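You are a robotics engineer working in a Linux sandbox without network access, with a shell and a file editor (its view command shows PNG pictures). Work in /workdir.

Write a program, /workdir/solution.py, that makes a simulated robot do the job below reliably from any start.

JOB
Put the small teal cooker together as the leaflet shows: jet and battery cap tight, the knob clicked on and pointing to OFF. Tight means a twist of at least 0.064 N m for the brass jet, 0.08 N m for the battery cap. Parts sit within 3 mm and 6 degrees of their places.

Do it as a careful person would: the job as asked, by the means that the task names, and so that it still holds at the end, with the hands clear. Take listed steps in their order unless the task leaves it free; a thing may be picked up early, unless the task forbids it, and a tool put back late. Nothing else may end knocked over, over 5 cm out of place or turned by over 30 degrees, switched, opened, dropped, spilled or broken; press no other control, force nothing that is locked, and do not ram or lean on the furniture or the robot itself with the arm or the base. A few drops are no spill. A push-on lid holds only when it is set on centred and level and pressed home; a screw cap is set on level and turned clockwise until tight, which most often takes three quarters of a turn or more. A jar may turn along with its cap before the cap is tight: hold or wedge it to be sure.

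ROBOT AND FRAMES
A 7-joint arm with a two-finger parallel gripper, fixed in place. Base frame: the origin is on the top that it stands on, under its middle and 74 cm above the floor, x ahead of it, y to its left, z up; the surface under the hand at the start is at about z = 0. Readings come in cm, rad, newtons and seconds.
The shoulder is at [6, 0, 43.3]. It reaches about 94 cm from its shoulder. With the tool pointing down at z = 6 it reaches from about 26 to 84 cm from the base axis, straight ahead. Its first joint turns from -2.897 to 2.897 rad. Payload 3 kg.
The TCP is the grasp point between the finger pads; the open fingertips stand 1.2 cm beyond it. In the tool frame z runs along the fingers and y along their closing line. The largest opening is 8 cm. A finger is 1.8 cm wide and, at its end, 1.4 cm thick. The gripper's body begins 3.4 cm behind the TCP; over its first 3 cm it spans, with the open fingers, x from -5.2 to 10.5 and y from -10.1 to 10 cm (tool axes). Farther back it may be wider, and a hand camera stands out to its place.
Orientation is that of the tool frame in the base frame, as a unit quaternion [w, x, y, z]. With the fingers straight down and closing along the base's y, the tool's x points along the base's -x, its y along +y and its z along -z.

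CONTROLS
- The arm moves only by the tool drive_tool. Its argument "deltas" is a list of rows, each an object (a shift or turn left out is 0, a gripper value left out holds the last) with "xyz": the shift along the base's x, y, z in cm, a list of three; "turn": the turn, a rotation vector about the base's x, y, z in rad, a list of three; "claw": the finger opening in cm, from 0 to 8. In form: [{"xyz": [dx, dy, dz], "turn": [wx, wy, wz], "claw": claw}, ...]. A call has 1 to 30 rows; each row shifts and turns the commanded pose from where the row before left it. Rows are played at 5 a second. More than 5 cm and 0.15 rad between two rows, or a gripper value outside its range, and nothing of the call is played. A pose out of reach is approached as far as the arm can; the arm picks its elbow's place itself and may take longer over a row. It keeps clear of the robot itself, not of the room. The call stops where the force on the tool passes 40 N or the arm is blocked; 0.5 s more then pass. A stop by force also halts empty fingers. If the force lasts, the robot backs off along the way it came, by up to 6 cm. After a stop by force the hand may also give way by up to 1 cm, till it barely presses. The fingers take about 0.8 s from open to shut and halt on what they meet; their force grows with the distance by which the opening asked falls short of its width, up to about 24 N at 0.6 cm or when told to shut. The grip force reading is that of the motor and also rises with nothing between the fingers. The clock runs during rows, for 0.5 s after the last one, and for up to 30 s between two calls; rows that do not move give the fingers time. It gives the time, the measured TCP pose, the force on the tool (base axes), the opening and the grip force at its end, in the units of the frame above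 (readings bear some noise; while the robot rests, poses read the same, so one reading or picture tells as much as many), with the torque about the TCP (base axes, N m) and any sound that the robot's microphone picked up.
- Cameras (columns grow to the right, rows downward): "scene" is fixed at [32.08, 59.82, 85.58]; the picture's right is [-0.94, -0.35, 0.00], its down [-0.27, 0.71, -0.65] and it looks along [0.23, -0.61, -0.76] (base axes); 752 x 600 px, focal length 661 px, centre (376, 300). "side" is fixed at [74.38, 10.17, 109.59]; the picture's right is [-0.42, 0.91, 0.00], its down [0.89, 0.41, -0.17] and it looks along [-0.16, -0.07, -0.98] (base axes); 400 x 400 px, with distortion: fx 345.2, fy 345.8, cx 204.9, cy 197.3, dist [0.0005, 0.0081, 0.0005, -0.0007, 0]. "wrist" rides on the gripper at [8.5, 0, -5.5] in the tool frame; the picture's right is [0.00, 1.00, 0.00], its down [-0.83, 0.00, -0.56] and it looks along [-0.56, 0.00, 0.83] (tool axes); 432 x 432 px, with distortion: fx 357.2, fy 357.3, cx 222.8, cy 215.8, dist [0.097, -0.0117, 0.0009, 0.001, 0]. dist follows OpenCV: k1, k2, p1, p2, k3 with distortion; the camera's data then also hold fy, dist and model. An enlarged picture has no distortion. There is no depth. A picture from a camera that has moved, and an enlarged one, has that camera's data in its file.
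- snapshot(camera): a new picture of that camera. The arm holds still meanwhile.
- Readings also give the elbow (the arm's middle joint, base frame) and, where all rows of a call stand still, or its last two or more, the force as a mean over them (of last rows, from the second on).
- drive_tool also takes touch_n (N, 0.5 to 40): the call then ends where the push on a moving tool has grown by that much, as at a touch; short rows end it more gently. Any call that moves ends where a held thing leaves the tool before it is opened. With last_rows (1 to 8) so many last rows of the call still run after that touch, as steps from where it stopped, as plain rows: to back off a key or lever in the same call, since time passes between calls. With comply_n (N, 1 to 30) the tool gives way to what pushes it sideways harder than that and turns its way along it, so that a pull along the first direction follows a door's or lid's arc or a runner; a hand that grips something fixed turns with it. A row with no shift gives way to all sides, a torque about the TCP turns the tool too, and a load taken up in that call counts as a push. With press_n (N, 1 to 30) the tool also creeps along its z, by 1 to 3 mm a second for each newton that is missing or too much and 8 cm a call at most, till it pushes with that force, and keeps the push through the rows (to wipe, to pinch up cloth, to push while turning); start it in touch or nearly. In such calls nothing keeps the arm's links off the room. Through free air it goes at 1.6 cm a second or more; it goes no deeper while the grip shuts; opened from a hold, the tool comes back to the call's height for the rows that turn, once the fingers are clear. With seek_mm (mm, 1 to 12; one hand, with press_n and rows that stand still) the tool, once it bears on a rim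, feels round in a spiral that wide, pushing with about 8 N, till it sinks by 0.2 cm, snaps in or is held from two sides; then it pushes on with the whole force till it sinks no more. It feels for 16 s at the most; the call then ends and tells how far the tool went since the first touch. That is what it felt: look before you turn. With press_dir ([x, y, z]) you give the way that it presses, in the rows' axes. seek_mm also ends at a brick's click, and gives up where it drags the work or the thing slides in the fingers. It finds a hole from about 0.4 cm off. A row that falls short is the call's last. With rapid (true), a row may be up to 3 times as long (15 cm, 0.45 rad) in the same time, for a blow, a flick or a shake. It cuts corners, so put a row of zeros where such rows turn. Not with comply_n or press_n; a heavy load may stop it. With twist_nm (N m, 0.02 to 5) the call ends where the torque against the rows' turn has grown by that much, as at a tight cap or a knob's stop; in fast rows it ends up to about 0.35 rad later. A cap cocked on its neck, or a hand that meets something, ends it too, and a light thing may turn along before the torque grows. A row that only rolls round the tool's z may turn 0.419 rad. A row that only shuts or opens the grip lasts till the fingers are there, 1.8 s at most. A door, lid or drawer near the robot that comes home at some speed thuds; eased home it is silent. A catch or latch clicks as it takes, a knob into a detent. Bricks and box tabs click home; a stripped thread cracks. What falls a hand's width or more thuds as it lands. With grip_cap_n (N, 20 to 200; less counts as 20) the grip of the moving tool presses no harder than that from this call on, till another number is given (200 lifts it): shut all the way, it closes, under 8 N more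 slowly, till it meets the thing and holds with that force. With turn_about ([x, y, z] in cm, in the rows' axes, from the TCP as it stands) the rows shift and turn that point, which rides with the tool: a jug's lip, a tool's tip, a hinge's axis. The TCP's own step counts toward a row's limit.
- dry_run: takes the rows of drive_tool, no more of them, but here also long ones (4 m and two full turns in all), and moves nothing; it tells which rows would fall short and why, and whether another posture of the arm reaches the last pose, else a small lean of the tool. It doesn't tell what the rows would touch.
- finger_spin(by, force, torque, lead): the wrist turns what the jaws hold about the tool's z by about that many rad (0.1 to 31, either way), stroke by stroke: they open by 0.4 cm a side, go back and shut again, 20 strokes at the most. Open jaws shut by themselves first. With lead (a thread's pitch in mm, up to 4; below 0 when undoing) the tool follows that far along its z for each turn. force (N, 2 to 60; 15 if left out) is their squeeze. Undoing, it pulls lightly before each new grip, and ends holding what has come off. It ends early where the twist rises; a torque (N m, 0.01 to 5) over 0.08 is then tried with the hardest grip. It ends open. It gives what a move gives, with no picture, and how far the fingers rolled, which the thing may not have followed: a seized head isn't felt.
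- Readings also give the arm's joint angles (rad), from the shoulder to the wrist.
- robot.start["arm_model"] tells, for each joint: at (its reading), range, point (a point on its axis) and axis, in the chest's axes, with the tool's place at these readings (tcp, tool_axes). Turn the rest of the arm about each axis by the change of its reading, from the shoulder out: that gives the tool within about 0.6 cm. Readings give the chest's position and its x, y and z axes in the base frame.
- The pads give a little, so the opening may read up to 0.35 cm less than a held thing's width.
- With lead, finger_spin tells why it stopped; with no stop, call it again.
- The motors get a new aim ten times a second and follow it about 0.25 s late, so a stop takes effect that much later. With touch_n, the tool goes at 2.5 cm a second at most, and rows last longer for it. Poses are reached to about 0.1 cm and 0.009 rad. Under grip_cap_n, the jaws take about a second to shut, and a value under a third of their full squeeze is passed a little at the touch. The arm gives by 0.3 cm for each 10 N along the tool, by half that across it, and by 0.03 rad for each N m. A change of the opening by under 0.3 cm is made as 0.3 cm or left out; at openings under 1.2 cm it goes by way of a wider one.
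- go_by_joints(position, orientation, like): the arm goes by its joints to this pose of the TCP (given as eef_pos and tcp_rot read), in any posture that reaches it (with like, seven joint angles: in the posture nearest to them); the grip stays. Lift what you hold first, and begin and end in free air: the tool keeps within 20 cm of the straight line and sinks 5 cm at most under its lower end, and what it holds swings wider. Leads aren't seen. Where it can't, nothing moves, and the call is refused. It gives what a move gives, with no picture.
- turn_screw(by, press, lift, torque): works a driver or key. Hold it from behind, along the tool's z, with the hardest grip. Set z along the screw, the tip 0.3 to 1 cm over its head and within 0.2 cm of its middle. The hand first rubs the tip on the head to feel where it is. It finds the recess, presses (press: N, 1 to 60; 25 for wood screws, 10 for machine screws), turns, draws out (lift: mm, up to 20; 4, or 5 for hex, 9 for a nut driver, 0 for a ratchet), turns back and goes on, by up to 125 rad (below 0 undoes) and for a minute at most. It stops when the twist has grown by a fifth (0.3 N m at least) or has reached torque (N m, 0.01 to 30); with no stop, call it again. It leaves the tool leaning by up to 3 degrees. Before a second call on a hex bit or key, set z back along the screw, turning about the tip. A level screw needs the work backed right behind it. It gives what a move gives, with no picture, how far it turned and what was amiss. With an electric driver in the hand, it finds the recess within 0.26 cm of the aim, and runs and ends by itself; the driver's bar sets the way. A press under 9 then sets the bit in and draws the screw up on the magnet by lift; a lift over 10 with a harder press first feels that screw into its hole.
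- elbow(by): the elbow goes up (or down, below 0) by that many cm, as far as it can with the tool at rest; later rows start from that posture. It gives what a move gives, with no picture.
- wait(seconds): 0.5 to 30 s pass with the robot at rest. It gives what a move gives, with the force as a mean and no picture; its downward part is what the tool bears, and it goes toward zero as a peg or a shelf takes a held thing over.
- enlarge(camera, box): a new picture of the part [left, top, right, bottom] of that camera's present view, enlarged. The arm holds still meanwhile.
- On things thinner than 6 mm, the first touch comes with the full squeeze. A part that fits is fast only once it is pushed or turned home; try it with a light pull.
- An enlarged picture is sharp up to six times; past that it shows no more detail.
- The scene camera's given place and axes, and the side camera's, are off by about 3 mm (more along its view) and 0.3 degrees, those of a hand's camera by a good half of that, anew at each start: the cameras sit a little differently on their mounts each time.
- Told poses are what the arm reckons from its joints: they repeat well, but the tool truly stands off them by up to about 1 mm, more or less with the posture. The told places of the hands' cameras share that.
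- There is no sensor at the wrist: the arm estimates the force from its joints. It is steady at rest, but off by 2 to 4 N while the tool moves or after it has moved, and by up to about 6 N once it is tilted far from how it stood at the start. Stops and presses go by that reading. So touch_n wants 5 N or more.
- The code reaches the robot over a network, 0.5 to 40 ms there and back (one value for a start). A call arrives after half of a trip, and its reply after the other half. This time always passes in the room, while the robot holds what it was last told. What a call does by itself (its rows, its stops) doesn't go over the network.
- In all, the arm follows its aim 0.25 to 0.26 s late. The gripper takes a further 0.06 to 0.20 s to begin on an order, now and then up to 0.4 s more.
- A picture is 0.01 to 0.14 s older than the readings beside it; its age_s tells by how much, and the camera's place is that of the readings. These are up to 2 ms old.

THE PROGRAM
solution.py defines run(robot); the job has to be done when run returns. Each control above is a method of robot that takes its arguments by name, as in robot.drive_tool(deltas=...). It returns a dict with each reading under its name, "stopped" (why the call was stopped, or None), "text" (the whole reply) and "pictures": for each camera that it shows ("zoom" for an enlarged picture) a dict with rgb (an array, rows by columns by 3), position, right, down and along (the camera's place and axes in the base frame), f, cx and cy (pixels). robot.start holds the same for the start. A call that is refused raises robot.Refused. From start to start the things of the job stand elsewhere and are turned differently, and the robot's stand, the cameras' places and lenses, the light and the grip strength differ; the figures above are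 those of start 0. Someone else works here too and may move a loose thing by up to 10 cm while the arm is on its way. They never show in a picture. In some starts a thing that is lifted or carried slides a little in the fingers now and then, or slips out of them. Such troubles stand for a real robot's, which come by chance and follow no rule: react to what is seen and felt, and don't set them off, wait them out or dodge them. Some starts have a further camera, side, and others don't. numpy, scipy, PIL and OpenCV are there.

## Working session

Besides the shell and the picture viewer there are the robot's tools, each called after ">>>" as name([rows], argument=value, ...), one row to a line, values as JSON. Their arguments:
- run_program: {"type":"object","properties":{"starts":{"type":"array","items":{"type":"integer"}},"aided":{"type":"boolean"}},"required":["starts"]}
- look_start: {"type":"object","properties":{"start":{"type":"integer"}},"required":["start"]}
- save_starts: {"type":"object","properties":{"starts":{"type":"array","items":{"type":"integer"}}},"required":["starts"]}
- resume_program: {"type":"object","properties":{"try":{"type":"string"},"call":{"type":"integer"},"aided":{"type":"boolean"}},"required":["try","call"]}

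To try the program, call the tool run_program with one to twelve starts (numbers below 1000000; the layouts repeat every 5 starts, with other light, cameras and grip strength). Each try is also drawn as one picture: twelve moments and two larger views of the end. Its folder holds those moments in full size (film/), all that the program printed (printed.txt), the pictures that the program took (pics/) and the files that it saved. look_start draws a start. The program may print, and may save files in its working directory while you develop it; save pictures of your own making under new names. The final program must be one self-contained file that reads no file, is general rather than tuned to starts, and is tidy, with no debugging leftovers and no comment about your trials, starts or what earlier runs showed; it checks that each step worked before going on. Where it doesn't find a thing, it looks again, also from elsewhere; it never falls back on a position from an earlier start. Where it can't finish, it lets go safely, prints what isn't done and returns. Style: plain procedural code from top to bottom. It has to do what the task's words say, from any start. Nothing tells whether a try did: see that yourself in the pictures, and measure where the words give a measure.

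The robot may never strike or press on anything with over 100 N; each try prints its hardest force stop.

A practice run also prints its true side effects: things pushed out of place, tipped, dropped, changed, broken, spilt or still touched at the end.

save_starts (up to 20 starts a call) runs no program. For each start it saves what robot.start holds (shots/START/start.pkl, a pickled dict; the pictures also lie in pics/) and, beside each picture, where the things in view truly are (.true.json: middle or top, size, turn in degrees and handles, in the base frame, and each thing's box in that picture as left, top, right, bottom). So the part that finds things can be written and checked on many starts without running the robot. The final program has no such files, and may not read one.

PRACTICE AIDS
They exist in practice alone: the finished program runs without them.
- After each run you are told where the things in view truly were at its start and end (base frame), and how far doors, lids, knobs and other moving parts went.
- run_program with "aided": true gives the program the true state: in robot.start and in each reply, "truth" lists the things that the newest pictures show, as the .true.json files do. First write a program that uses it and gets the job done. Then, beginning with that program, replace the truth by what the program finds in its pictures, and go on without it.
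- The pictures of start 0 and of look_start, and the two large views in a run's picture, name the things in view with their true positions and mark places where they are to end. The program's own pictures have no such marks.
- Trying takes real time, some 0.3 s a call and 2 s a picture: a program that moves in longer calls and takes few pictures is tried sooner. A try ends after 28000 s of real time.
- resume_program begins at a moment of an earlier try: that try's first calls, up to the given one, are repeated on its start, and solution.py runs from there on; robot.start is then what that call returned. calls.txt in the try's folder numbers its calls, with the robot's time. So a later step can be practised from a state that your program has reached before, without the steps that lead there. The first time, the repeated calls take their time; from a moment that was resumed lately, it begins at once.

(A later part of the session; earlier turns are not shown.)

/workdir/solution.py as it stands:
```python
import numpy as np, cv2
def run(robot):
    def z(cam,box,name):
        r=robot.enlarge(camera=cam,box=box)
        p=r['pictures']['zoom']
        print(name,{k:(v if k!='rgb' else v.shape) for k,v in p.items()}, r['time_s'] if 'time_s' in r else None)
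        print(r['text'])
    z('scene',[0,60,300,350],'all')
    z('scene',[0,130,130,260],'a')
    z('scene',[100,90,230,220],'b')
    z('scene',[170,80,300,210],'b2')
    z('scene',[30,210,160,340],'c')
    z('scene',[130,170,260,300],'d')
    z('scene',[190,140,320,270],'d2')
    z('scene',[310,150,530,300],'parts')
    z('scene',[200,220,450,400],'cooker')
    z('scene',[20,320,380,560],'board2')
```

>>> run_program(starts=[1])

```text
start 1: the program ran to its end; ended at 0 s after 10 calls; force stops 0; side effects: none; picture: runs/003_start1/film.png
truly, at the start (base frame, cm): small teal cooker middle [28.3, -40.1, 4.2], turned 87.0 degrees; mixing tube middle [33.9, -20.9, 3.1], turned 90.0 degrees; copper air collar middle [33.7, -12.7, 1.7], turned 90.0 degrees; spill dish middle [21.1, -16.0, 1.8], turned 90.0 degrees; burner cup middle [32.6, -3.6, 2.1], turned 90.0 degrees; brass flame ring middle [41.5, -17.0, 1.9], turned 90.0 degrees; black burner disc middle [41.3, -7.6, 1.7], turned 90.0 degrees; black pot rest middle [23.2, -68.2, 4.3], turned 90.0 degrees; spark battery middle [17.0, -3.2, 3.5], turned 90.0 degrees; chrome dial ring middle [39.8, -76.3, 1.5], turned 90.0 degrees; brass jet middle [39.6, -59.3, 1.9], turned 90.0 degrees; battery cap middle [23.8, -3.1, 2.4], turned 90.0 degrees; pointer knob middle [39.7, -67.6, 2.3], turned 90.0 degrees; cooker parts board middle [29.1, -11.9, 1.1], turned 90.0 degrees
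truly, at the end (base frame, cm): small teal cooker middle [28.3, -40.1, 4.2], turned 87.0 degrees; mixing tube middle [33.9, -20.9, 3.1], turned 90.0 degrees; copper air collar middle [33.7, -12.7, 1.7], turned 90.0 degrees; spill dish middle [21.1, -16.0, 1.8], turned 90.0 degrees; burner cup middle [32.6, -3.6, 2.1], turned 90.0 degrees; brass flame ring middle [41.5, -17.0, 1.9], turned 90.0 degrees; black burner disc middle [41.3, -7.6, 1.7], turned 90.0 degrees; black pot rest middle [23.2, -68.2, 4.3], turned 90.0 degrees; spark battery middle [17.0, -3.2, 3.5], turned 90.0 degrees; chrome dial ring middle [39.8, -76.3, 1.5], turned 90.0 degrees; brass jet middle [39.6, -59.3, 1.9], turned 90.0 degrees; battery cap middle [23.8, -3.1, 2.4], turned 90.0 degrees; pointer knob middle [39.7, -67.6, 2.3], turned 90.0 degrees; cooker parts board middle [29.1, -11.9, 1.1], turned 90.0 degrees
wn
b {'position': array([  75.71, -111.58,   65.39]), 'right': array([0.8847, 0.4661, 0.    ]), 'down': array([ 0.2756, -0.5231, -0.8065]), 'along': array([-0.3759,  0.7135, -0.5913]), 'f': 3252.4, 'cx': 1349.8, 'cy': 969.2, 'age_s': 0.033, 'rgb': (600, 752, 3)} None
4.62 times; it has an f, cx and cy of its own
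b2 {'position': array([  75.71, -111.58,   65.39]), 'right': array([0.8847, 0.4661, 0.    ]), 'down': array([ 0.2756, -0.5231, -0.8065]), 'along': array([-0.3759,  0.7135, -0.5913]), 'f': 3252.4, 'cx': 1026.8, 'cy': 1015.4, 'age_s': 0.03, 'rgb': (600, 752, 3)} None
4.62 times; it has an f, cx and cy of its own
c {'position': array([  75.71, -111.58,   65.39]), 'right': array([0.8847, 0.4661, 0.    ]), 'down': array([ 0.2756, -0.5231, -0.8065]), 'along': array([-0.3759,  0.7135, -0.5913]), 'f': 3252.4, 'cx': 1672.9, 'cy': 415.4, 'age_s': 0.027, 'rgb': (600, 752, 3)} None
4.62 times; it has an f, cx and cy of its own
d {'position': array([  75.71, -111.58,   65.39]), 'right': array([0.8847, 0.4661, 0.    ]), 'down': array([ 0.2756, -0.5231, -0.8065]), 'along': array([-0.3759,  0.7135, -0.5913]), 'f': 3252.4, 'cx': 1211.4, 'cy': 600.0, 'age_s': 0.047, 'rgb': (600, 752, 3)} None
4.62 times; it has an f, cx and cy of its own
d2 {'position': array([  75.71, -111.58,   65.39]), 'right': array([0.8847, 0.4661, 0.    ]), 'down': array([ 0.2756, -0.5231, -0.8065]), 'along': array([-0.3759,  0.7135, -0.5913]), 'f': 3252.4, 'cx': 934.5, 'cy': 738.5, 'age_s': 0.043, 'rgb': (600, 752, 3)} None
4.62 times; it has an f, cx and cy of its own
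parts {'position': array([  75.71, -111.58,   65.39]), 'right': array([0.8847, 0.4661, 0.    ]), 'down': array([ 0.2756, -0.5231, -0.8065]), 'along': array([-0.3759,  0.7135, -0.5913]), 'f': 2408.8, 'cx': 225.6, 'cy': 556.4, 'age_s': 0.03, 'rgb': (600, 752, 3)} None
3.42 times; it has an f, cx and cy of its own
cooker {'position': array([  75.71, -111.58,   65.39]), 'right': array([0.8847, 0.4661, 0.    ]), 'down': array([ 0.2756, -0.5231, -0.8065]), 'along': array([-0.3759,  0.7135, -0.5913]), 'f': 2119.7, 'cx': 529.4, 'cy': 269.9, 'age_s': 0.027, 'rgb': (600, 752, 3)} None
3.01 times; it has an f, cx and cy of its own
board2 {'position': array([  75.71, -111.58,   65.39]), 'right': array([0.8847, 0.4661, 0.    ]), 'down': array([ 0.2756, -0.5231, -0.8065]), 'along': array([-0.3759,  0.7135, -0.5913]), 'f': 1472.0, 'cx': 743.6, 'cy': 7.6, 'age_s': 0.047, 'rgb': (600, 752, 3)} None
2.09 times; it has an f, cx and cy of its own
```

```bash
cd /workdir; ls -R runs/003_start1; cat runs/003_start1/calls.txt
```

```text
runs/003_start1:
calls.txt
film
film.png
pics
printed.txt
solution.py

runs/003_start1/film:
00_0s.png
01_0s.png
02_0s.png
03_0s.png
04_0s.png
05_0s.png
06_0s.png
07_0s.png
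08_0s.png
09_0s.png
10_0s.png
11_0s.png

runs/003_start1/pics:
000_scene.json
000_scene.png
000_side.json
000_side.png
000_wrist.json
000_wrist.png
001_zoom.json
001_zoom.png
002_zoom.json
002_zoom.png
003_zoom.json
003_zoom.png
004_zoom.json
004_zoom.png
005_zoom.json
005_zoom.png
006_zoom.json
006_zoom.png
007_zoom.json
007_zoom.png
008_zoom.json
008_zoom.png
009_zoom.json
009_zoom.png
010_zoom.json
010_zoom.png
1 0.0 s enlarge
2 0.1 s enlarge
3 0.1 s enlarge
4 0.1 s enlarge
5 0.1 s enlarge
6 0.2 s enlarge
7 0.2 s enlarge
8 0.2 s enlarge
9 0.2 s enlarge
10 0.3 s enlarge
```

View /workdir/runs/003_start1/pics/001_zoom.png

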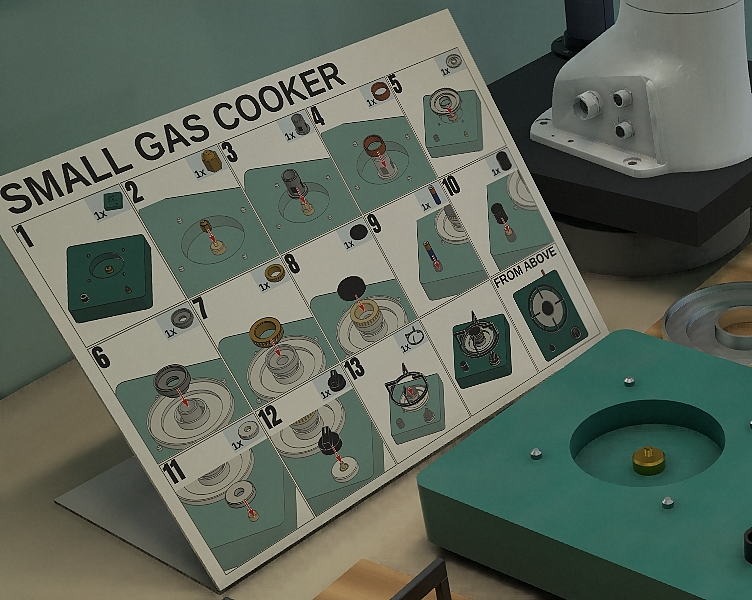

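```bash
cd /workdir; python3 -c "
import cv2, numpy as np
ims=[cv2.imread(f'runs/003_start1/pics/{i:03d}_zoom.png') for i in range(2,11)]
cv2.imwrite('my/m.png',np.vstack([np.hstack(ims[0:2]),np.hstack(ims[2:4]),np.hstack(ims[4:6])]))
cv2.imwrite('my/m2.png',np.vstack([np.hstack(ims[6:8]),np.hstack([ims[8],ims[8]*0])]))
"
```

```text
(no output)
```

View /workdir/my/m.png

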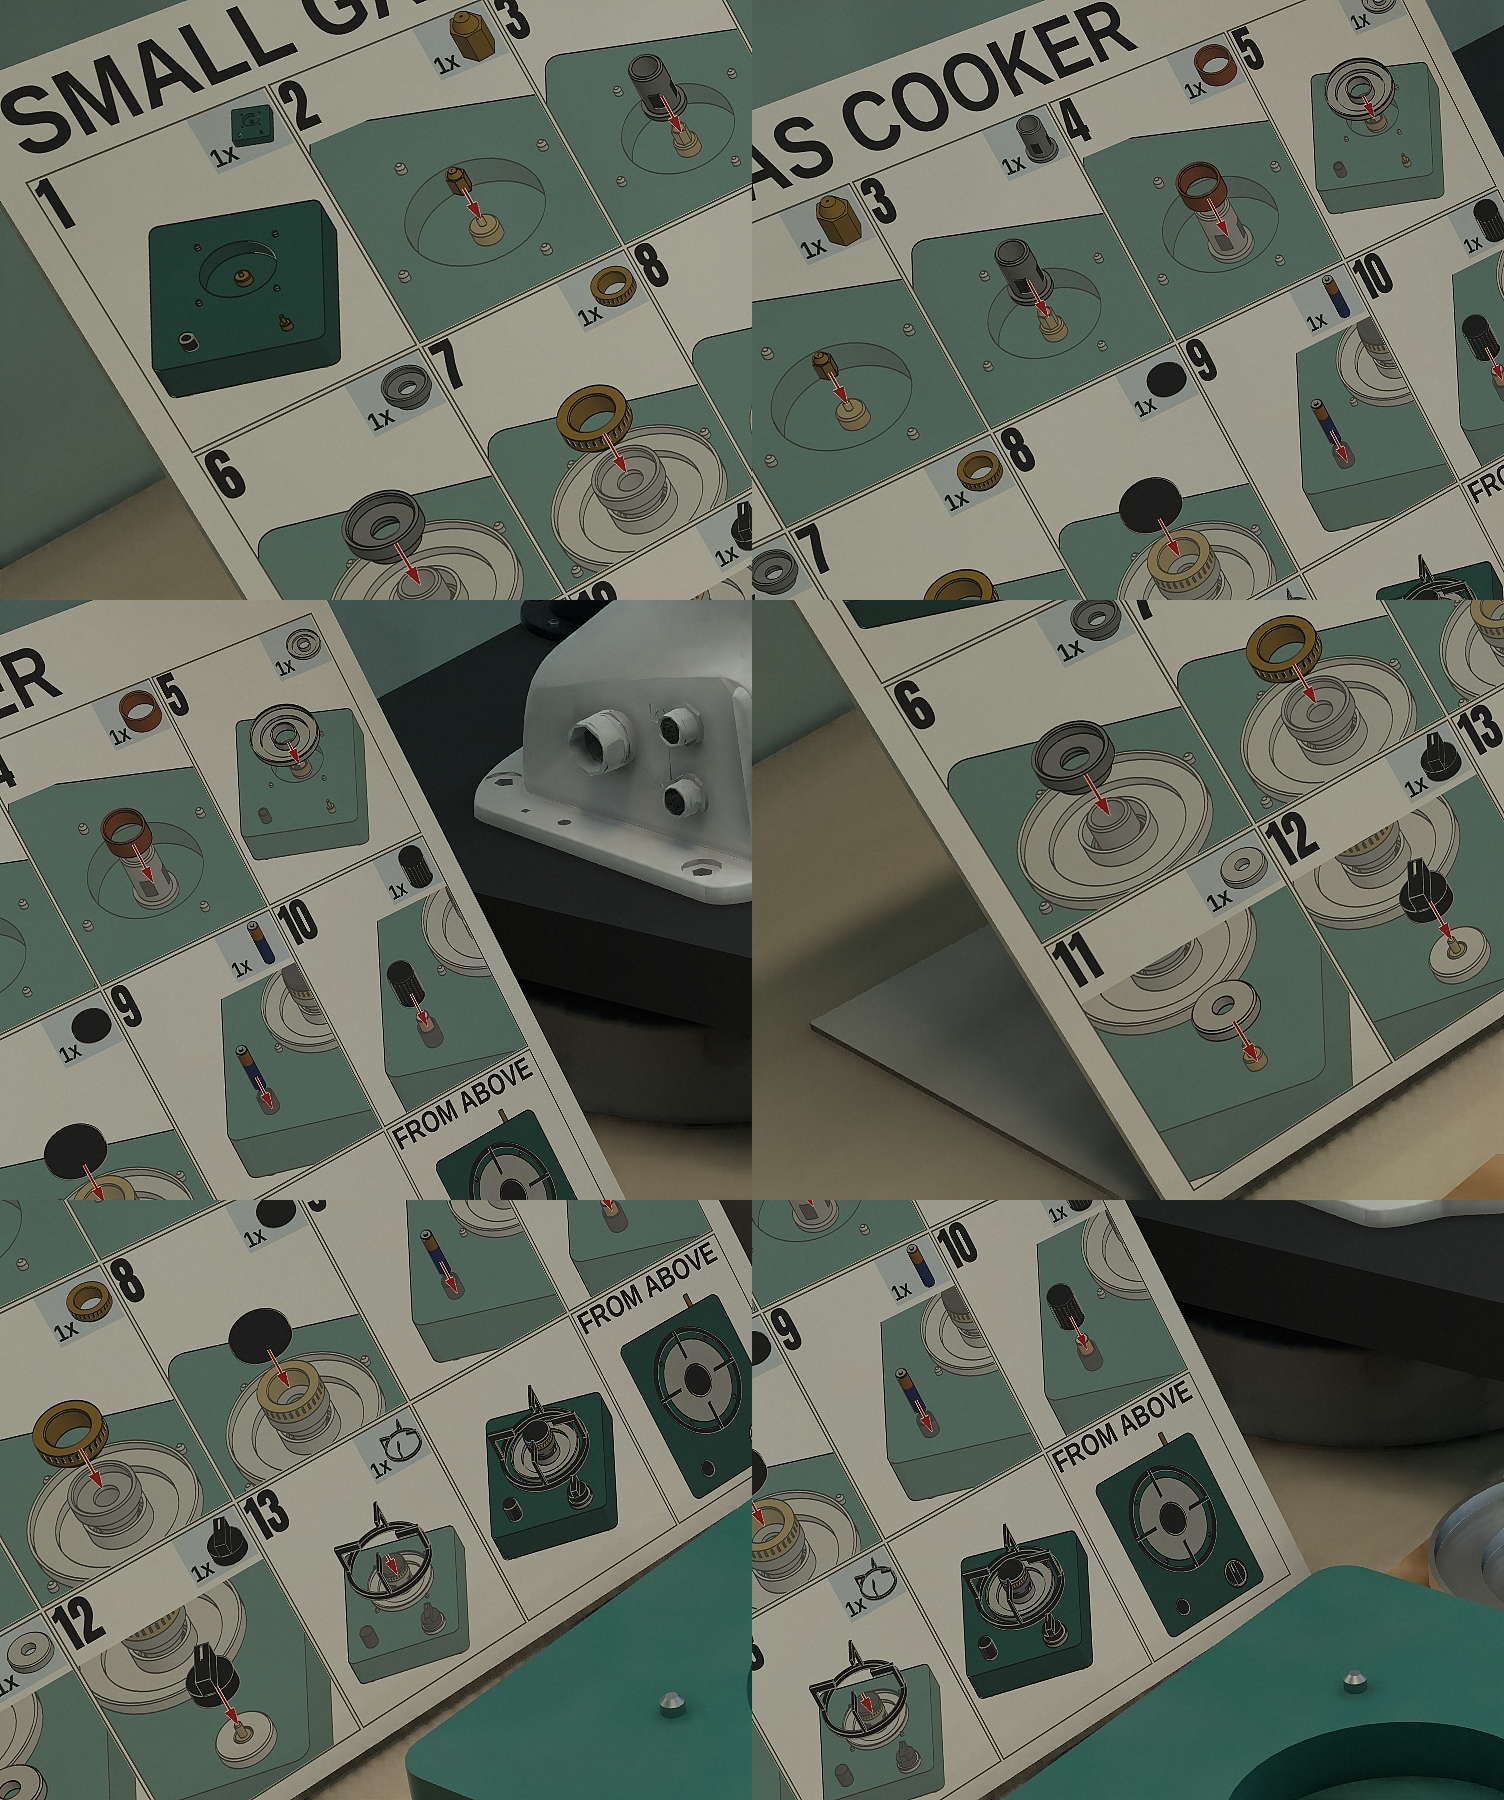

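View /workdir/my/m2.png

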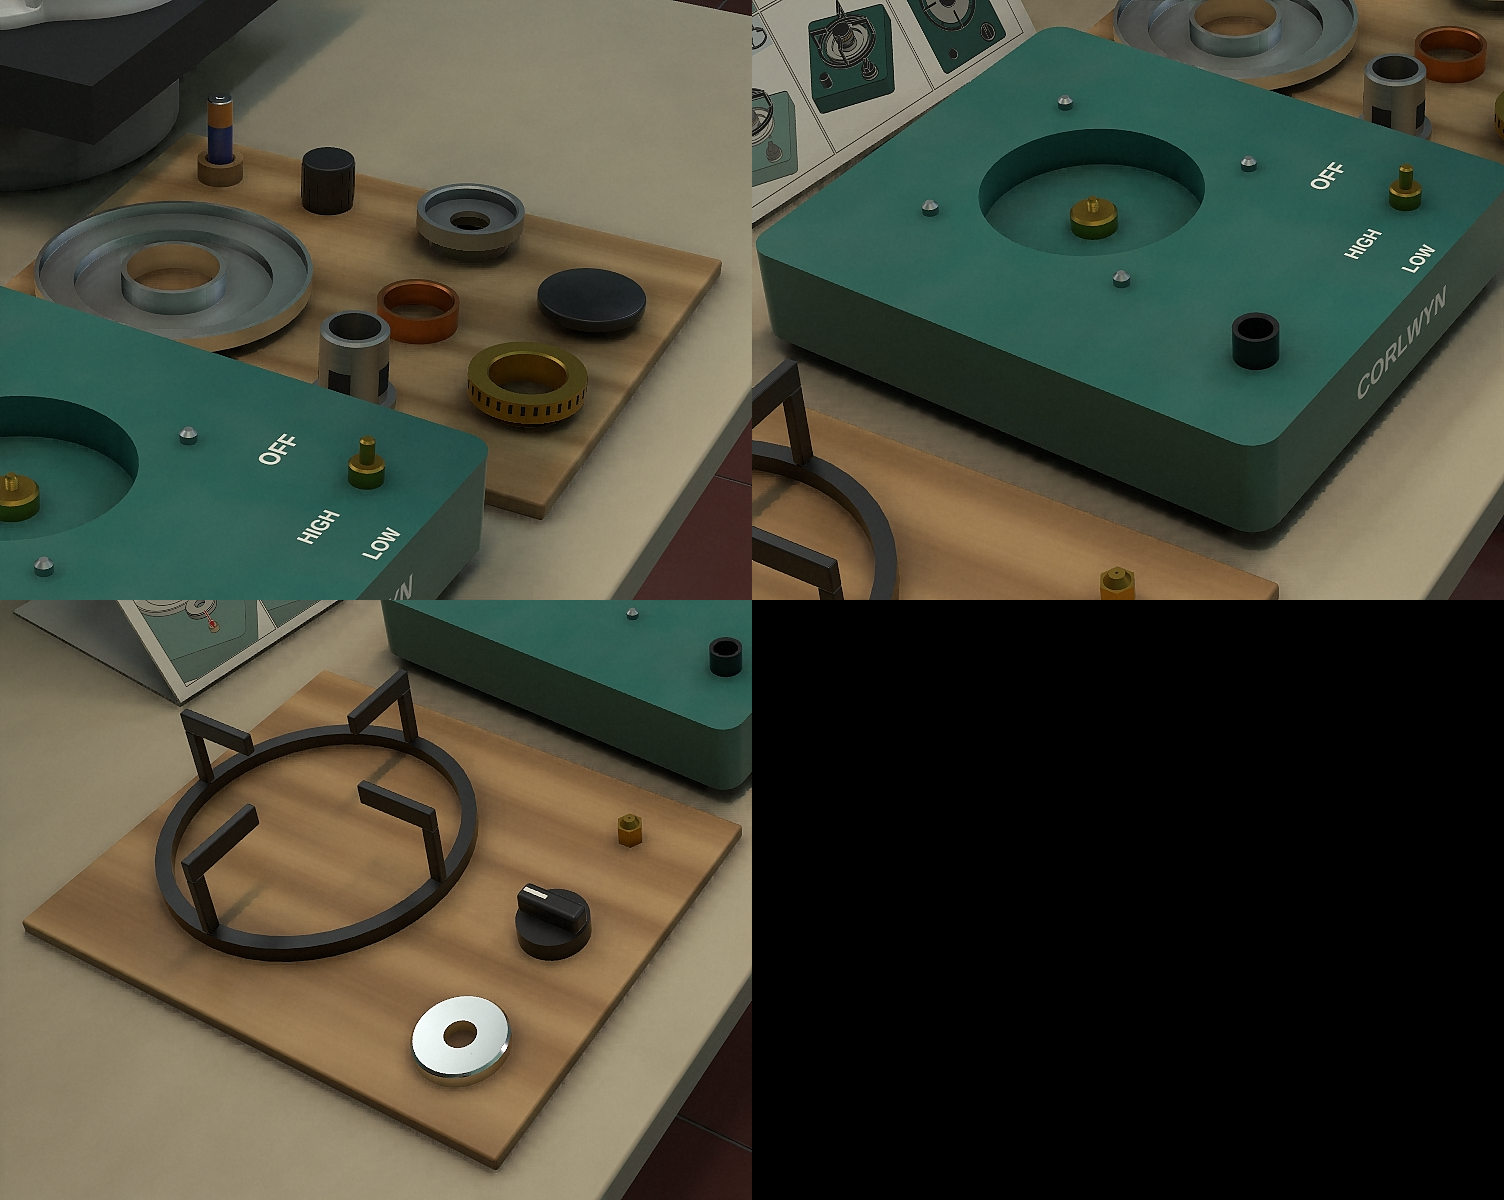

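```bash
cd /workdir; cat > my/lib.py <<'E'
import json,pickle,glob,numpy as np,cv2
def load(png):
    p=json.load(open(png[:-4]+'.json'))
    for k in('position','right','down','along'): p[k]=np.array(p[k],float)
    p['rgb']=cv2.imread(png)[:,:,::-1].copy()
    return p
def proj(p,P):
    d=np.asarray(P,float)-p['position']
    z=d@p['along']; x=d@p['right']/z; y=d@p['down']/z
    if 'dist' in p:
        k1,k2,p1,p2,k3=p['dist']; r2=x*x+y*y; s=1+k1*r2+k2*r2*r2+k3*r2**3
        x,y=x*s+2*p1*x*y+p2*(r2+2*x*x), y*s+p1*(r2+2*y*y)+2*p2*x*y
    return np.stack([x*p['f']+p['cx'],y*p.get('fy',p['f'])+p['cy']],-1)
def ortho(p,z,x0,x1,y0,y1,res):
    xs=np.arange(x0,x1,res); ys=np.arange(y1,y0,-res)
    X,Y=np.meshgrid(xs,ys); P=np.stack([X,Y,np.full_like(X,z)],-1)
    uv=proj(p,P).astype(np.float32)
    return cv2.remap(p['rgb'],uv[...,0],uv[...,1],cv2.INTER_LINEAR)
def truth(i):
    T={}
    for f in glob.glob(f'shots/{i}/pics/*.true.json'):
        for t in json.load(open(f))['things']: T[t['name']]=t
    return T
def save(name,rgb): cv2.imwrite(name,np.ascontiguousarray(rgb[:,:,::-1]))
def grid(ims,n):
    ims=list(ims)
    h=max(i.shape[0] for i in ims); w=max(i.shape[1] for i in ims)
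    ims=[np.pad(i,((0,h-i.shape[0]),(0,w-i.shape[1]),(0,0))) for i in ims]
    while len(ims)%n: ims.append(ims[0]*0)
    return np.vstack([np.hstack(ims[k:k+n]) for k in range(0,len(ims),n)])
E
cat > my/t.py <<'E'
import sys; sys.path.insert(0,'my')
from lib import *
ims=[]
for i,c in [(2,'scene'),(4,'scene'),(6,'scene'),(7,'scene'),(11,'scene'),(3,'scene')]:
    p=load(f'shots/{i}/pics/000_{c}.png')
    o=ortho(p,10,-40,40,-40,40,0.16)
    o=np.clip(o*1.6,0,255).astype(np.uint8)
    for g in range(-40,41,10):
        k=int((g+40)/0.16); o[k:k+1,::4]=(255,255,0); o[::4,k:k+1]=(255,255,0)
    b=truth(i)['spark battery']['centre']
    cv2.circle(o,(int((b[0]+40)/.16),int((40-b[1])/.16)),4,(255,0,0),1)
    ims.append(o)
save('my/m.png',grid(ims,3))
E
python3 my/t.py
```

```text
(no output)
```

View /workdir/my/m.png

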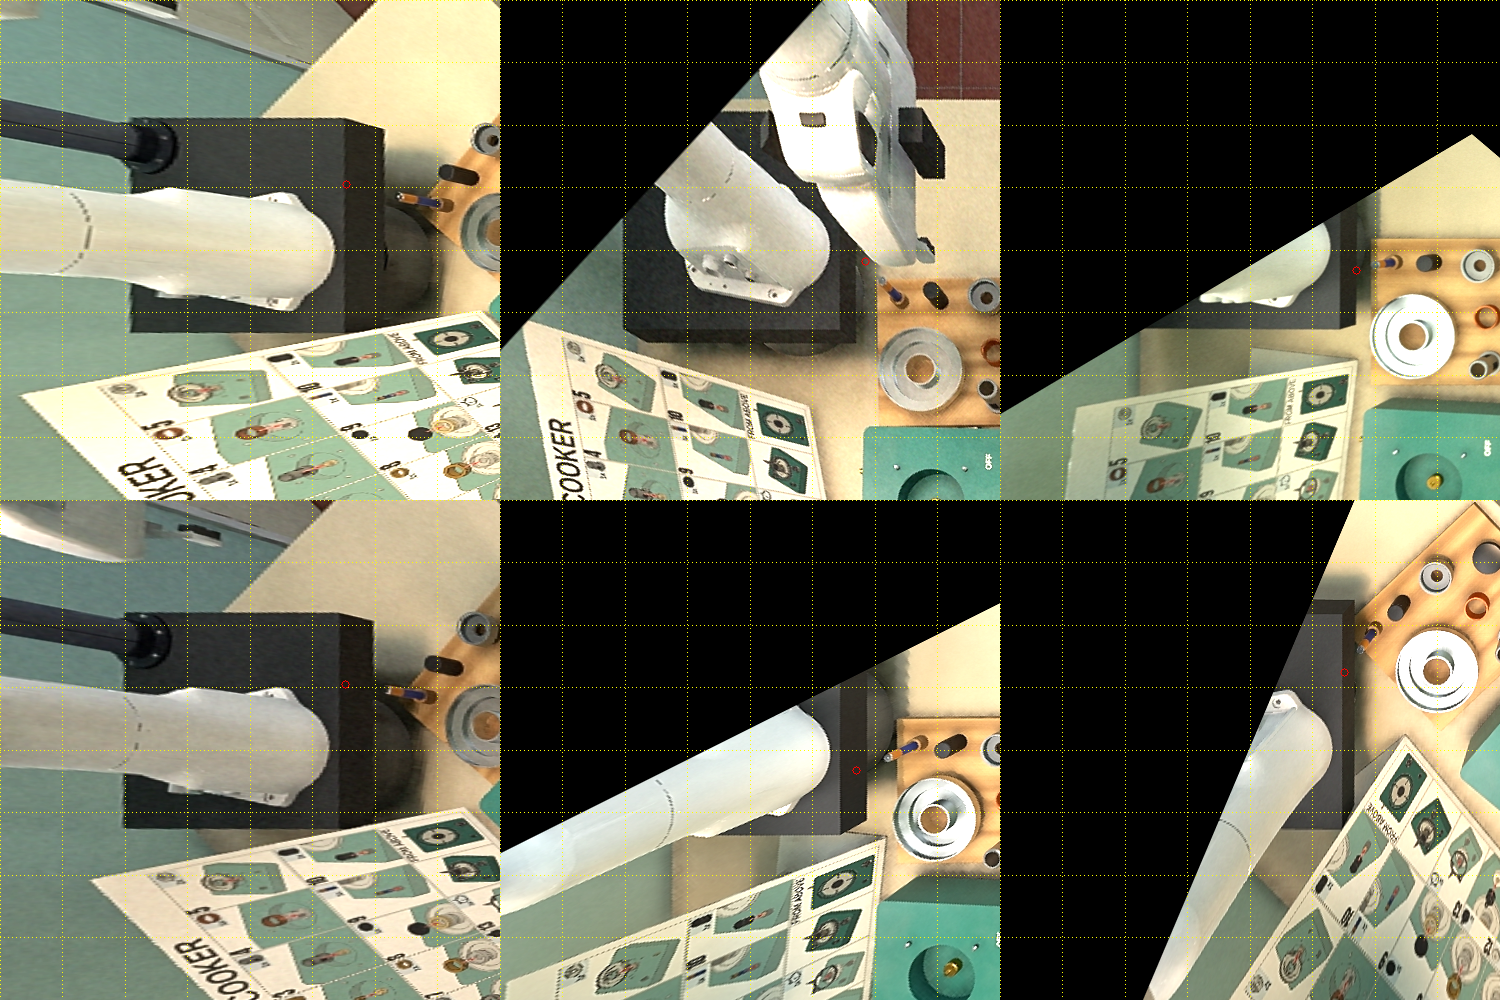

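```bash
cd /workdir; cat > my/base.py <<'E'
import numpy as np, cv2, pickle
from scipy.spatial.transform import Rotation as Rot
def rot_of(r):
    w,x,y,z=r['tcp_rot']; return Rot.from_quat([x,y,z,w]).as_matrix()
def quat(R):
    x,y,z,w=Rot.from_matrix(R).as_quat(); return [float(w),float(x),float(y),float(z)]
def tool(yaw,lean=0.0):
    """yaw (deg): heading of the camera side (tool x); lean>0: the tip swings towards the camera side"""
    a=np.radians(yaw)
    x=np.array([np.cos(a),np.sin(a),0]); z=np.array([0,0,-1.]); y=np.cross(z,x)
    return np.column_stack([x,y,z])@Rot.from_rotvec([0,np.radians(lean),0]).as_matrix()
S={}
def note(r):
    S['r']=r; S['p']=np.array(r['eef_pos']); S['R']=rot_of(r); return r
def rows_to(p,R,step=4.0,ang=0.14):
    d=np.asarray(p,float)-S['p']; w=Rot.from_matrix(R@S['R'].T).as_rotvec()
    n=max(1,int(np.ceil(max(np.linalg.norm(d)/step,np.linalg.norm(w)/ang))))
    return [{'xyz':(d/n).tolist(),'turn':(w/n).tolist()} for _ in range(n)]
def move(robot,p,R=None,claw=None,step=4.0,**kw):
    R=S['R'] if R is None else R
    rows=rows_to(p,R,step)
    if claw is not None: rows[0]['claw']=claw
    for k in range(0,len(rows),30):
        r=note(robot.drive_tool(deltas=rows[k:k+30],**kw))
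        if r['stopped']: print('STOP',r['stopped']); break
    return r
def dry(robot,p,R):
    d=np.asarray(p,float)-S['p']; w=Rot.from_matrix(R@S['R'].T).as_rotvec()
    return robot.dry_run(deltas=[{'xyz':d.tolist(),'turn':w.tolist()}])
def jgo(robot,p,R,like=None):
    kw={} if like is None else {'like':list(map(float,like))}
    return note(robot.go_by_joints(position=list(map(float,p)),orientation=quat(R),**kw))
def err(p,R):
    return np.round(S['p']-p,2), np.round(Rot.from_matrix(S['R']@R.T).as_rotvec(),3)
E
cat > my/e1.py <<'E'
def run(robot):
    note(robot.start)
    print(robot.start.get('truth'))
    r=move(robot,[40,5,30],tool(180)); print(r['text']); print([k for k in r], list(r['pictures'])); print(err([40,5,30],tool(180)))
    for yaw in (180,150,210,120,0,30,-30,60,90):
        for lean in (0,30,45,60,75):
            l=lean if 90<yaw<270 else -lean
            r=dry(robot,[15.4,11,5],tool(yaw,l)); print(yaw,l,r['text'])
    print([ (k,v) for k,v in r.items()])
E
cat my/base.py my/e1.py > solution.py
```

```text
(no output)
```

>>> run_program(starts=[0], aided=true)

```text
start 0: the program ran to its end; ended at 4 s after 46 calls; force stops 0; side effects: none; picture: runs/004_start0/film.png
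truly, at the start (base frame, cm): small teal cooker middle [49.9, -8.3, 4.2], turned 136.0 degrees; mixing tube middle [39.9, 11.6, 3.1], turned 138.0 degrees; copper air collar middle [33.7, 16.9, 1.7], turned 138.0 degrees; spill dish middle [27.7, 5.4, 1.8], turned 138.0 degrees; burner cup middle [26.2, 22.3, 2.1], turned 138.0 degrees; brass flame ring middle [42.1, 19.8, 1.9], turned 138.0 degrees; black burner disc middle [35.0, 25.9, 1.7], turned 138.0 degrees; black pot rest middle [65.6, -31.6, 4.3], turned 135.0 degrees; spark battery middle [15.4, 11.0, 3.5], turned 138.0 degrees; chrome dial ring middle [83.0, -25.7, 1.5], turned 135.0 degrees; brass jet middle [71.0, -13.7, 1.9], turned 135.0 degrees; battery cap middle [20.0, 16.0, 2.4], turned 138.0 degrees; pointer knob middle [76.9, -19.6, 2.3], turned 135.0 degrees; cooker leaflet middle [29.3, -29.4, 13.3], turned 132.0 degrees
truly, at the end (base frame, cm): small teal cooker middle [49.9, -8.3, 4.2], turned 136.0 degrees; mixing tube middle [39.9, 11.6, 3.1], turned 138.0 degrees; copper air collar middle [33.7, 16.9, 1.7], turned 138.0 degrees; spill dish middle [27.7, 5.4, 1.8], turned 138.0 degrees; burner cup middle [26.2, 22.3, 2.1], turned 138.0 degrees; brass flame ring middle [42.1, 19.8, 1.9], turned 138.0 degrees; black burner disc middle [35.0, 25.9, 1.7], turned 138.0 degrees; black pot rest middle [65.6, -31.6, 4.3], turned 135.0 degrees; spark battery middle [15.4, 11.0, 3.5], turned 138.0 degrees; chrome dial ring middle [83.0, -25.7, 1.5], turned 135.0 degrees; brass jet middle [71.0, -13.7, 1.9], turned 135.0 degrees; battery cap middle [20.0, 16.0, 2.4], turned 138.0 degrees; pointer knob middle [76.9, -19.6, 2.3], turned 135.0 degrees; cooker parts board middle [30.0, 14.0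, 1.1], turned 138.0 degrees; cooker leaflet middle [29.3, -29.4, 13.3], turned 132.0 degrees
 the arm would meet the robot's body; short by 27.2 cm and 1.484 rad; no clear posture reaches the last pose from here)
[('stopped', None), ('text', "would fall short: row 1 (row 1: the arm would meet the robot's body; short by 27.2 cm and 1.484 rad; no clear posture reaches the last pose from here)"), ('would fall short', "row 1 (row 1: the arm would meet the robot's body; short by 27.2 cm and 1.484 rad; no clear posture reaches the last pose from here)"), ('truth', [{'name': 'small teal cooker', 'centre': [49.9, -8.3, 4.2], 'size': [25.0, 31.3, 8.3], 'yaw': 136.0, 'tilt': 0, 'foot_top_z': [0.0, 8.3]}, {'name': 'mixing tube', 'centre': [39.9, 11.6, 3.1], 'size': [4.3, 4.3, 4.2], 'yaw': 138.0, 'tilt': 0, 'foot_top_z': [1.0, 5.2]}, {'name': 'copper air collar', 'centre': [33.7, 16.9, 1.7], 'size': [4.3, 4.3, 1.4], 'yaw': 138.0, 'tilt': 0, 'foot_top_z': [1.0, 2.4]}, {'name': 'spill dish', 'centre': [27.7, 5.4, 1.8], 'size': [14.7, 14.7, 1.6], 'yaw': 138.0, 'tilt': 0, 'foot_top_z': [1.0, 2.6]}, {'name': 'burner cup', 'centre': [26.2, 22.3, 2.1], 'size': [5.8, 5.8, 2.1], 'yaw': 138.0, 'tilt': 0, 'foot_top_z': [1.0, 3.1]}, {'name': 'brass flame ring', 'centre': [42.1, 19.8, 1.9], 'size': [5.8, 5.8, 1.7], 'yaw': 138.0, 'tilt': 0, 'foot_top_z': [1.0, 2.7]}, {'name': 'black burner disc', 'centre': [35.0, 25.9, 1.7], 'size': [5.6, 5.6, 1.4], 'yaw': 138.0, 'tilt': 0, 'foot_top_z': [1.0, 2.5]}, {'name': 'black pot rest', 'centre': [65.6, -31.6, 4.3], 'size': [18.9, 18.9, 6.6], 'yaw': 135.0, 'tilt': 0, 'foot_top_z': [1.0, 7.6]}, {'name': 'spark battery', 'centre': [15.4, 11.0, 3.5], 'size': [1.4, 1.4, 5.0], 'yaw': 138.0, 'tilt': 0, 'foot_top_z': [1.0, 6.0]}, {'name': 'chrome dial ring', 'centre':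 [83.0, -25.7, 1.5], 'size': [5.2, 5.2, 0.9], 'yaw': 135.0, 'tilt': 0, 'foot_top_z': [1.0, 1.9]}, {'name': 'brass jet', 'centre': [71.0, -13.7, 1.9], 'size': [1.6, 1.6, 1.7], 'yaw': 135.0, 'tilt': 0, 'foot_top_z': [1.0, 2.7]}, {'name': 'battery cap', 'centre': [20.0, 16.0, 2.4], 'size': [3.0, 3.0, 2.8], 'yaw': 138.0, 'tilt': 0, 'foot_top_z': [1.0, 3.8]}, {'name': 'pointer knob', 'centre': [76.9, -19.6, 2.3], 'size': [4.3, 4.3, 2.6], 'yaw': 135.0, 'tilt': 0, 'foot_top_z': [1.0, 3.7]}, {'name': 'cooker parts board', 'centre': [30.0, 14.0, 1.1], 'size': [26.0, 33.0, 2.2], 'yaw': 138.0, 'tilt': 0, 'foot_top_z': [0.0, 2.2]}, {'name': 'cooker leaflet', 'centre': [29.3, -29.4, 13.3], 'size': [42.0, 19.3, 26.5], 'yaw': 132.0, 'tilt': 0, 'foot_top_z': [0.0, 26.5]}]), ('pictures', {})]
```

```bash
cd /workdir; d=$(ls -d runs/* | tail -1); echo $d; cut -c1-900 $d/printed.txt; ls $d/pics
```

```text
runs/004_start0
[{'name': 'small teal cooker', 'centre': [49.9, -8.3, 4.2], 'size': [25.0, 31.3, 8.3], 'yaw': 136.0, 'tilt': 0, 'foot_top_z': [0.0, 8.3]}, {'name': 'mixing tube', 'centre': [39.9, 11.6, 3.1], 'size': [4.3, 4.3, 4.2], 'yaw': 138.0, 'tilt': 0, 'foot_top_z': [1.0, 5.2]}, {'name': 'copper air collar', 'centre': [33.7, 16.9, 1.7], 'size': [4.3, 4.3, 1.4], 'yaw': 138.0, 'tilt': 0, 'foot_top_z': [1.0, 2.4]}, {'name': 'spill dish', 'centre': [27.7, 5.4, 1.8], 'size': [14.7, 14.7, 1.6], 'yaw': 138.0, 'tilt': 0, 'foot_top_z': [1.0, 2.6]}, {'name': 'burner cup', 'centre': [26.2, 22.3, 2.1], 'size': [5.8, 5.8, 2.1], 'yaw': 138.0, 'tilt': 0, 'foot_top_z': [1.0, 3.1]}, {'name': 'brass flame ring', 'centre': [42.1, 19.8, 1.9], 'size': [5.8, 5.8, 1.7], 'yaw': 138.0, 'tilt': 0, 'foot_top_z': [1.0, 2.7]}, {'name': 'black burner disc', 'centre': [35.0, 25.9, 1.7], 'size': [5.6, 5.6, 1.4],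 'yaw': 138.0, 'ti
time_s: 2.1
eef_pos: [39.92, 5.02, 30.03]
tcp_rot: [0.0, 0.0, 1.0, -0.003]
contact_force: [0.6, 0.2, 0.9]
ft_torque: [0.09, 0.26, 0.05]
opening: 8.0
grip_force: 0.0
joint angles: [0.405, -0.421, -0.291, 2.871, -0.195, 0.686, 0.29]
elbow: [1.7, -4.4, 75.39]
joints allow a turn about the tool's z of: [2.618, -4.538]
chest position: [0.01, -0.0, 43.29]
chest axes: [[1.0, 0.0, 0.0], [0.0, 1.0, 0.0], [0.0, 0.0, 1.0]]
['stopped', 'text', 'time_s', 'eef_pos', 'tcp_rot', 'contact_force', 'ft_torque', 'opening', 'grip_force', 'joint angles', 'elbow', "joints allow a turn about the tool's z of", 'chest position', 'chest axes', 'truth', 'pictures'] []
(array([-0.08,  0.02,  0.03]), array([-0.006,  0.   ,  0.   ]))
180 0 would fall short: row 1 (row 1: joint 4 at its end (1 is at the shoulder); short by 22.0 cm and 0.0 rad; no clear posture reaches the last pose from here)
180 30 would fall short: row 1 (row 1: the arm would meet the robot's body; short by 1.9 cm and 0.035 rad; no clear posture reaches the last pose from here; it does with the tool turned by [-0.157, 0.192, 0.087] rad about the base axes)
180 45 every row is in reach
180 60 every row is in reach
180 75 every row is in reach
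150 0 would fall short: row 1 (row 1: joint 4 at its end (1 is at the shoulder); short by 22.0 cm and 0.332 rad; no clear posture reaches the last pose from here)
150 30 would fall short: row 1 (row 1: the arm would meet the robot's body; short by 6.1 cm and 0.122 rad; no clear posture reaches the last pose from here)
150 45 would fall short: row 1 (row 1: the arm would meet the robot's body; short by 4.6 cm and 0.122 rad; no clear posture reaches the last pose from here)
150 60 would fall short: row 1 (row 1: the arm would meet the robot's body; short by 4.7 cm and 0.157 rad; no clear posture reaches the last pose from here; it does with the tool turned by [0.035, 0.419, 0.314] rad about the base axes)
150 75 would fall short: row 1 (row 1: the arm would meet the robot's body; short by 4.6 cm and 0.175 rad; no clear posture reaches the last pose from here; it does with the tool turned by [-0.052, 0.035, 0.244] rad about the base axes)
210 0 would fall short: row 1 (row 1: joint 4 at its end (1 is at the shoulder); short by 21.9 cm and 0.314 rad; no clear posture reaches the last pose from here)
210 30 would fall short: row 1 (row 1: the arm would meet the robot's body; short by 6.6 cm and 0.14 rad; no clear posture reaches the last pose from here)
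210 45 would fall short: row 1 (row 1: the arm would meet the robot's body; short by 4.6 cm and 0.122 rad; no clear posture reaches the last pose from here)
210 60 would fall short: row 1 (row 1: the arm would meet the robot's body; short by 4.6 cm and 0.157 rad; no clear posture reaches the last pose from here; it does with the tool turned by [-0.017, 0.419, -0.314] rad about the base axes)
210 75 would fall short: row 1 (row 1: the arm would meet the robot's body; short by 4.6 cm and 0.175 rad; no clear posture reaches the last pose from here; it does with the tool turned by [-0.052, 0.192, -0.175] rad about the base axes)
120 0 would fall short: row 1 (row 1: joint 4 at its end (1 is at the shoulder); short by 22.0 cm and 0.646 rad; no clear posture reaches the last pose from here)
120 30 would fall short: row 1 (row 1: joint 4 at its end (1 is at the shoulder); short by 13.9 cm and 0.454 rad; no clear posture reaches the last pose from here)
120 45 would fall short: row 1 (row 1: the arm would meet the robot's body; short by 10.2 cm and 0.367 rad; no clear posture reaches the last pose from here)
120 60 would fall short: row 1 (row 1: the arm would meet the robot's body; short by 9.3 cm and 0.384 rad; no clear posture reaches the last pose from here)
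120 75 would fall short: row 1 (row 1: the arm would meet the robot's body; short by 8.2 cm and 0.384 rad; no clear posture reaches the last pose from here)
0 0 would fall short: row 1 (row 1: joint 4 at its end (1 is at the shoulder); short by 21.8 cm and 1.92 rad; no clear posture reaches the last pose from here; it does with the tool turned by [0.0, 0.524, 0.0] rad about the base axes)
0 -30 would fall short: row 1 (row 1: joint 7 at its end (1 is at the shoulder); short by 6.9 cm and 0.611 rad; another posture of the arm reaches the last pose)
0 -45 would fall short: row 1 (row 1: joint 2, 7 at its end (1 is at the shoulder); short by 5.8 cm and 0.506 rad; another posture of the arm reaches the last pose)
0 -60 would fall short: row 1 (row 1: joint 2, 7 at its end (1 is at the shoulder); short by 4.5 cm and 0.384 rad; another posture of the arm reaches the last pose)
0 -75 would fall short: row 1 (row 1: joint 2, 7 at its end (1 is at the shoulder); short by 3.4 cm and 0.297 rad; another posture of the arm reaches the last pose)
30 0 would fall short: row 1 (row 1: joint 4 at its end (1 is at the shoulder); short by 22.0 cm and 1.623 rad; no clear posture reaches the last pose from here)
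30 -30 would fall short: row 1 (row 1: the arm would meet the robot's body; short by 6.8 cm and 0.506 rad; no clear posture reaches the last pose from here)
30 -45 would fall short: row 1 (row 1: the arm would meet the robot's body; short by 6.7 cm and 0.506 rad; no clear posture reaches the last pose from here)
30 -60 would fall short: row 1 (row 1: the arm would meet the robot's body; short by 6.4 cm and 0.489 rad; no clear posture reaches the last pose from here; it does with the tool turned by [-0.035, 0.419, -0.314] rad about the base axes)
30 -75 would fall short: row 1 (row 1: the arm would meet the robot's body; short by 6.2 cm and 0.489 rad; no clear posture reaches the last pose from here; it does with the tool turned by [0.052, 0.035, -0.244] rad about the base axes)
-30 0 would fall short: row 1 (row 1: joint 4 at its end (1 is at the shoulder); short by 21.8 cm and 1.588 rad; no clear posture reaches the last pose from here)
-30 -30 would fall short: row 1 (row 1: joint 4 at its end (1 is at the shoulder); short by 20.5 cm and 1.518 rad; no clear posture reaches the last pose from here)
-30 -45 would fall short: row 1 (row 1: the arm would meet the robot's body; short by 11.6 cm and 0.855 rad; no clear posture reaches the last pose from here)
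-30 -60 would fall short: row 1 (row 1: the arm would meet the robot's body; short by 11.1 cm and 0.838 rad; no clear posture reaches the last pose from here; it does with the tool turned by [0.017, 0.419, 0.314] rad about the base axes)
-30 -75 would fall short: row 1 (row 1: the arm would meet the robot's body; short by 10.7 cm and 0.82 rad; no clear posture reaches the last pose from here; it does with the tool turned by [-0.052, 0.035, 0.244] rad about the base axes)
60 0 would fall short: row 1 (row 1: joint 4 at its end (1 is at the shoulder); short by 22.1 cm and 1.309 rad; no clear posture reaches the last pose from here)
60 -30 would fall short: row 1 (row 1: the arm would meet the robot's body; short by 22.0 cm and 1.309 rad; no clear posture reaches the last pose from here)
60 -45 would fall short: row 1 (row 1: the arm would meet the robot's body; short by 7.2 cm and 0.454 rad; no clear posture reaches the last pose from here)
60 -60 would fall short: row 1 (row 1: the arm would meet the robot's body; short by 7.2 cm and 0.454 rad; no clear posture reaches the last pose from here)
60 -75 would fall short: row 1 (row 1: the arm would meet the robot's body; short by 7.2 cm and 0.471 rad; no clear posture reaches the last pose from here; it does with the tool turned by [-0.454, 0.262, 0.0] rad about the base axes)
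90 0 would fall short: row 1 (row 1: joint 4 at its end (1 is at the shoulder); short by 22.0 cm and 0.96 rad; no clear posture reaches the last pose from here)
90 -30 would fall short: row 1 (row 1: the arm would meet the robot's body; short by 26.4 cm and 1.204 rad; no clear posture reaches the last pose from here)
90 -45 would fall short: row 1 (row 1: the arm would meet the robot's body; short by 26.7 cm and 1.292 rad; no clear posture reaches the last pose from here)
90 -60 would fall short: row 1 (row 1: the arm would meet the robot's body; short by 27.0 cm and 1.379 rad; no clear posture reaches the last pose from here)
90 -75 would fall short: row 1 (row 1: the arm would meet the robot's body; short by 27.2 cm and 1.484 rad; no clear posture reaches the last pose from here)
[('stopped', None), ('text', "would fall short: row 1 (row 1: the arm would meet the robot's body; short by 27.2 cm and 1.484 rad; no clear posture reaches the last pose from here)"), ('would fall short', "row 1 (row 1: the arm would meet the robot's body; short by 27.2 cm and 1.484 rad; no clear posture reaches the last pose from here)"), ('truth', [{'name': 'small teal cooker', 'centre': [49.9, -8.3, 4.2], 'size': [25.0, 31.3, 8.3], 'yaw': 136.0, 'tilt': 0, 'foot_top_z': [0.0, 8.3]}, {'name': 'mixing tube', 'centre': [39.9, 11.6, 3.1], 'size': [4.3, 4.3, 4.2], 'yaw': 138.0, 'tilt': 0, 'foot_top_z': [1.0, 5.2]}, {'name': 'copper air collar', 'centre': [33.7, 16.9, 1.7], 'size': [4.3, 4.3, 1.4], 'yaw': 138.0, 'tilt': 0, 'foot_top_z': [1.0, 2.4]}, {'name': 'spill dish', 'centre': [27.7, 5.4, 1.8], 'size': [14.7, 14.7, 1.6], 'yaw': 138.0, 'tilt': 0, 'foot_top_z': [1.0, 2.6]}, {'name': 'bur
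000_scene.json
000_scene.png
000_side.json
000_side.png
000_wrist.json
000_wrist.png
```

```bash
cd /workdir; cat >> my/base.py <<'E'
import builtins
LOG=open('log.txt','a')
def log(*a): builtins.print(*a,file=LOG,flush=True)
def proj(p,P):
    d=np.asarray(P,float)-p['position']
    z=d@p['along']; x=d@p['right']/z; y=d@p['down']/z
    if 'dist' in p:
        k1,k2,p1,p2,k3=p['dist']; r2=x*x+y*y; s=1+k1*r2+k2*r2*r2+k3*r2**3
        x,y=x*s+2*p1*x*y+p2*(r2+2*x*x), y*s+p1*(r2+2*y*y)+2*p2*x*y
    return np.stack([x*p['f']+p['cx'],y*p.get('fy',p['f'])+p['cy']],-1)
CAM=np.array([8.5,0,-5.5]); ALONG=np.array([-0.5626,0,0.8267])
def wrist_now(robot):
    w=robot.start['pictures']['wrist']; R0=rot_of(robot.start); p0=np.array(robot.start['eef_pos'])
    M=S['R']@R0.T
    q=dict(w); q['position']=S['p']+M@(w['position']-p0)
    for k in('right','down','along'): q[k]=M@w[k]
    return q
def zoom(robot,P,half,name=None):
    q=wrist_now(robot); uv=proj(q,P); d=(np.asarray(P)-q['position'])@q['along']
    h=min(216,max(36,half/d*q['f']))
    c=np.clip(uv,h,432-h)
    r=robot.enlarge(camera='wrist',box=[int(c[0]-h),int(c[1]-h),int(c[0]+h),int(c[1]+h)])
    p=r['pictures']['zoom']
    if name:
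        p=dict(p); p['tcp']=S['p'].copy(); p['R']=S['R'].copy(); pickle.dump(p,open(name+'.pkl','wb'))
    return p
def view_pose(P,d,yaw,lean):
    R=tool(yaw,lean); return np.asarray(P,float)-R@(CAM+d*ALONG),R
E
cat > my/e1.py <<'E'
def run(robot):
    note(robot.start)
    T={t['name']:t for t in robot.start['truth']}
    def C(n): return np.array(T[n]['centre'])
    c=C('small teal cooker'); a=np.radians(T['small teal cooker']['yaw'])
    ex=np.array([np.cos(a),np.sin(a),0]); ey=np.array([-np.sin(a),np.cos(a),0])
    def shot(name,P,d,yaw,lean,half):
        p,R=view_pose(P,d,yaw,lean)
        r=move(robot,p,R); log(name,np.round(p,1),err(p,R),r['joint angles'])
        zoom(robot,P,half,name)
    move(robot,[50,-5,35],tool(180))
    shot('cooker_top',[c[0],c[1],6],36,180,34,20)
    robot.snapshot(camera='wrist')
    for n,half in [('mixing tube',3.2),('copper air collar',3),('brass flame ring',3.6),('black burner disc',3.6),('burner cup',3.6),('spill dish',8.2),('battery cap',2.5),('spark battery',3.2)]:
        k=n.split()[-1]
        shot(k+'_top',C(n),22,180,34,half)
    for n,half in [('spark battery',3.2),('battery cap',2.5),('spill dish',8.2),('burner cup',3.6),('black burner disc',3.6),('copper air collar',3),('brass flame ring',3.6),('mixing tube',3.2)]:
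        k=n.split()[-1]
        p,R=view_pose(C(n),30,0,-30)
        if k=='battery':
            move(robot,[45,10,30],tool(180)); move(robot,[45,10,30],tool(90)); move(robot,[45,10,30],tool(10))
        shot(k+'_side',C(n),32,10,-28,half)
E
cat my/base.py my/e1.py > solution.py
```

```text
(no output)
```

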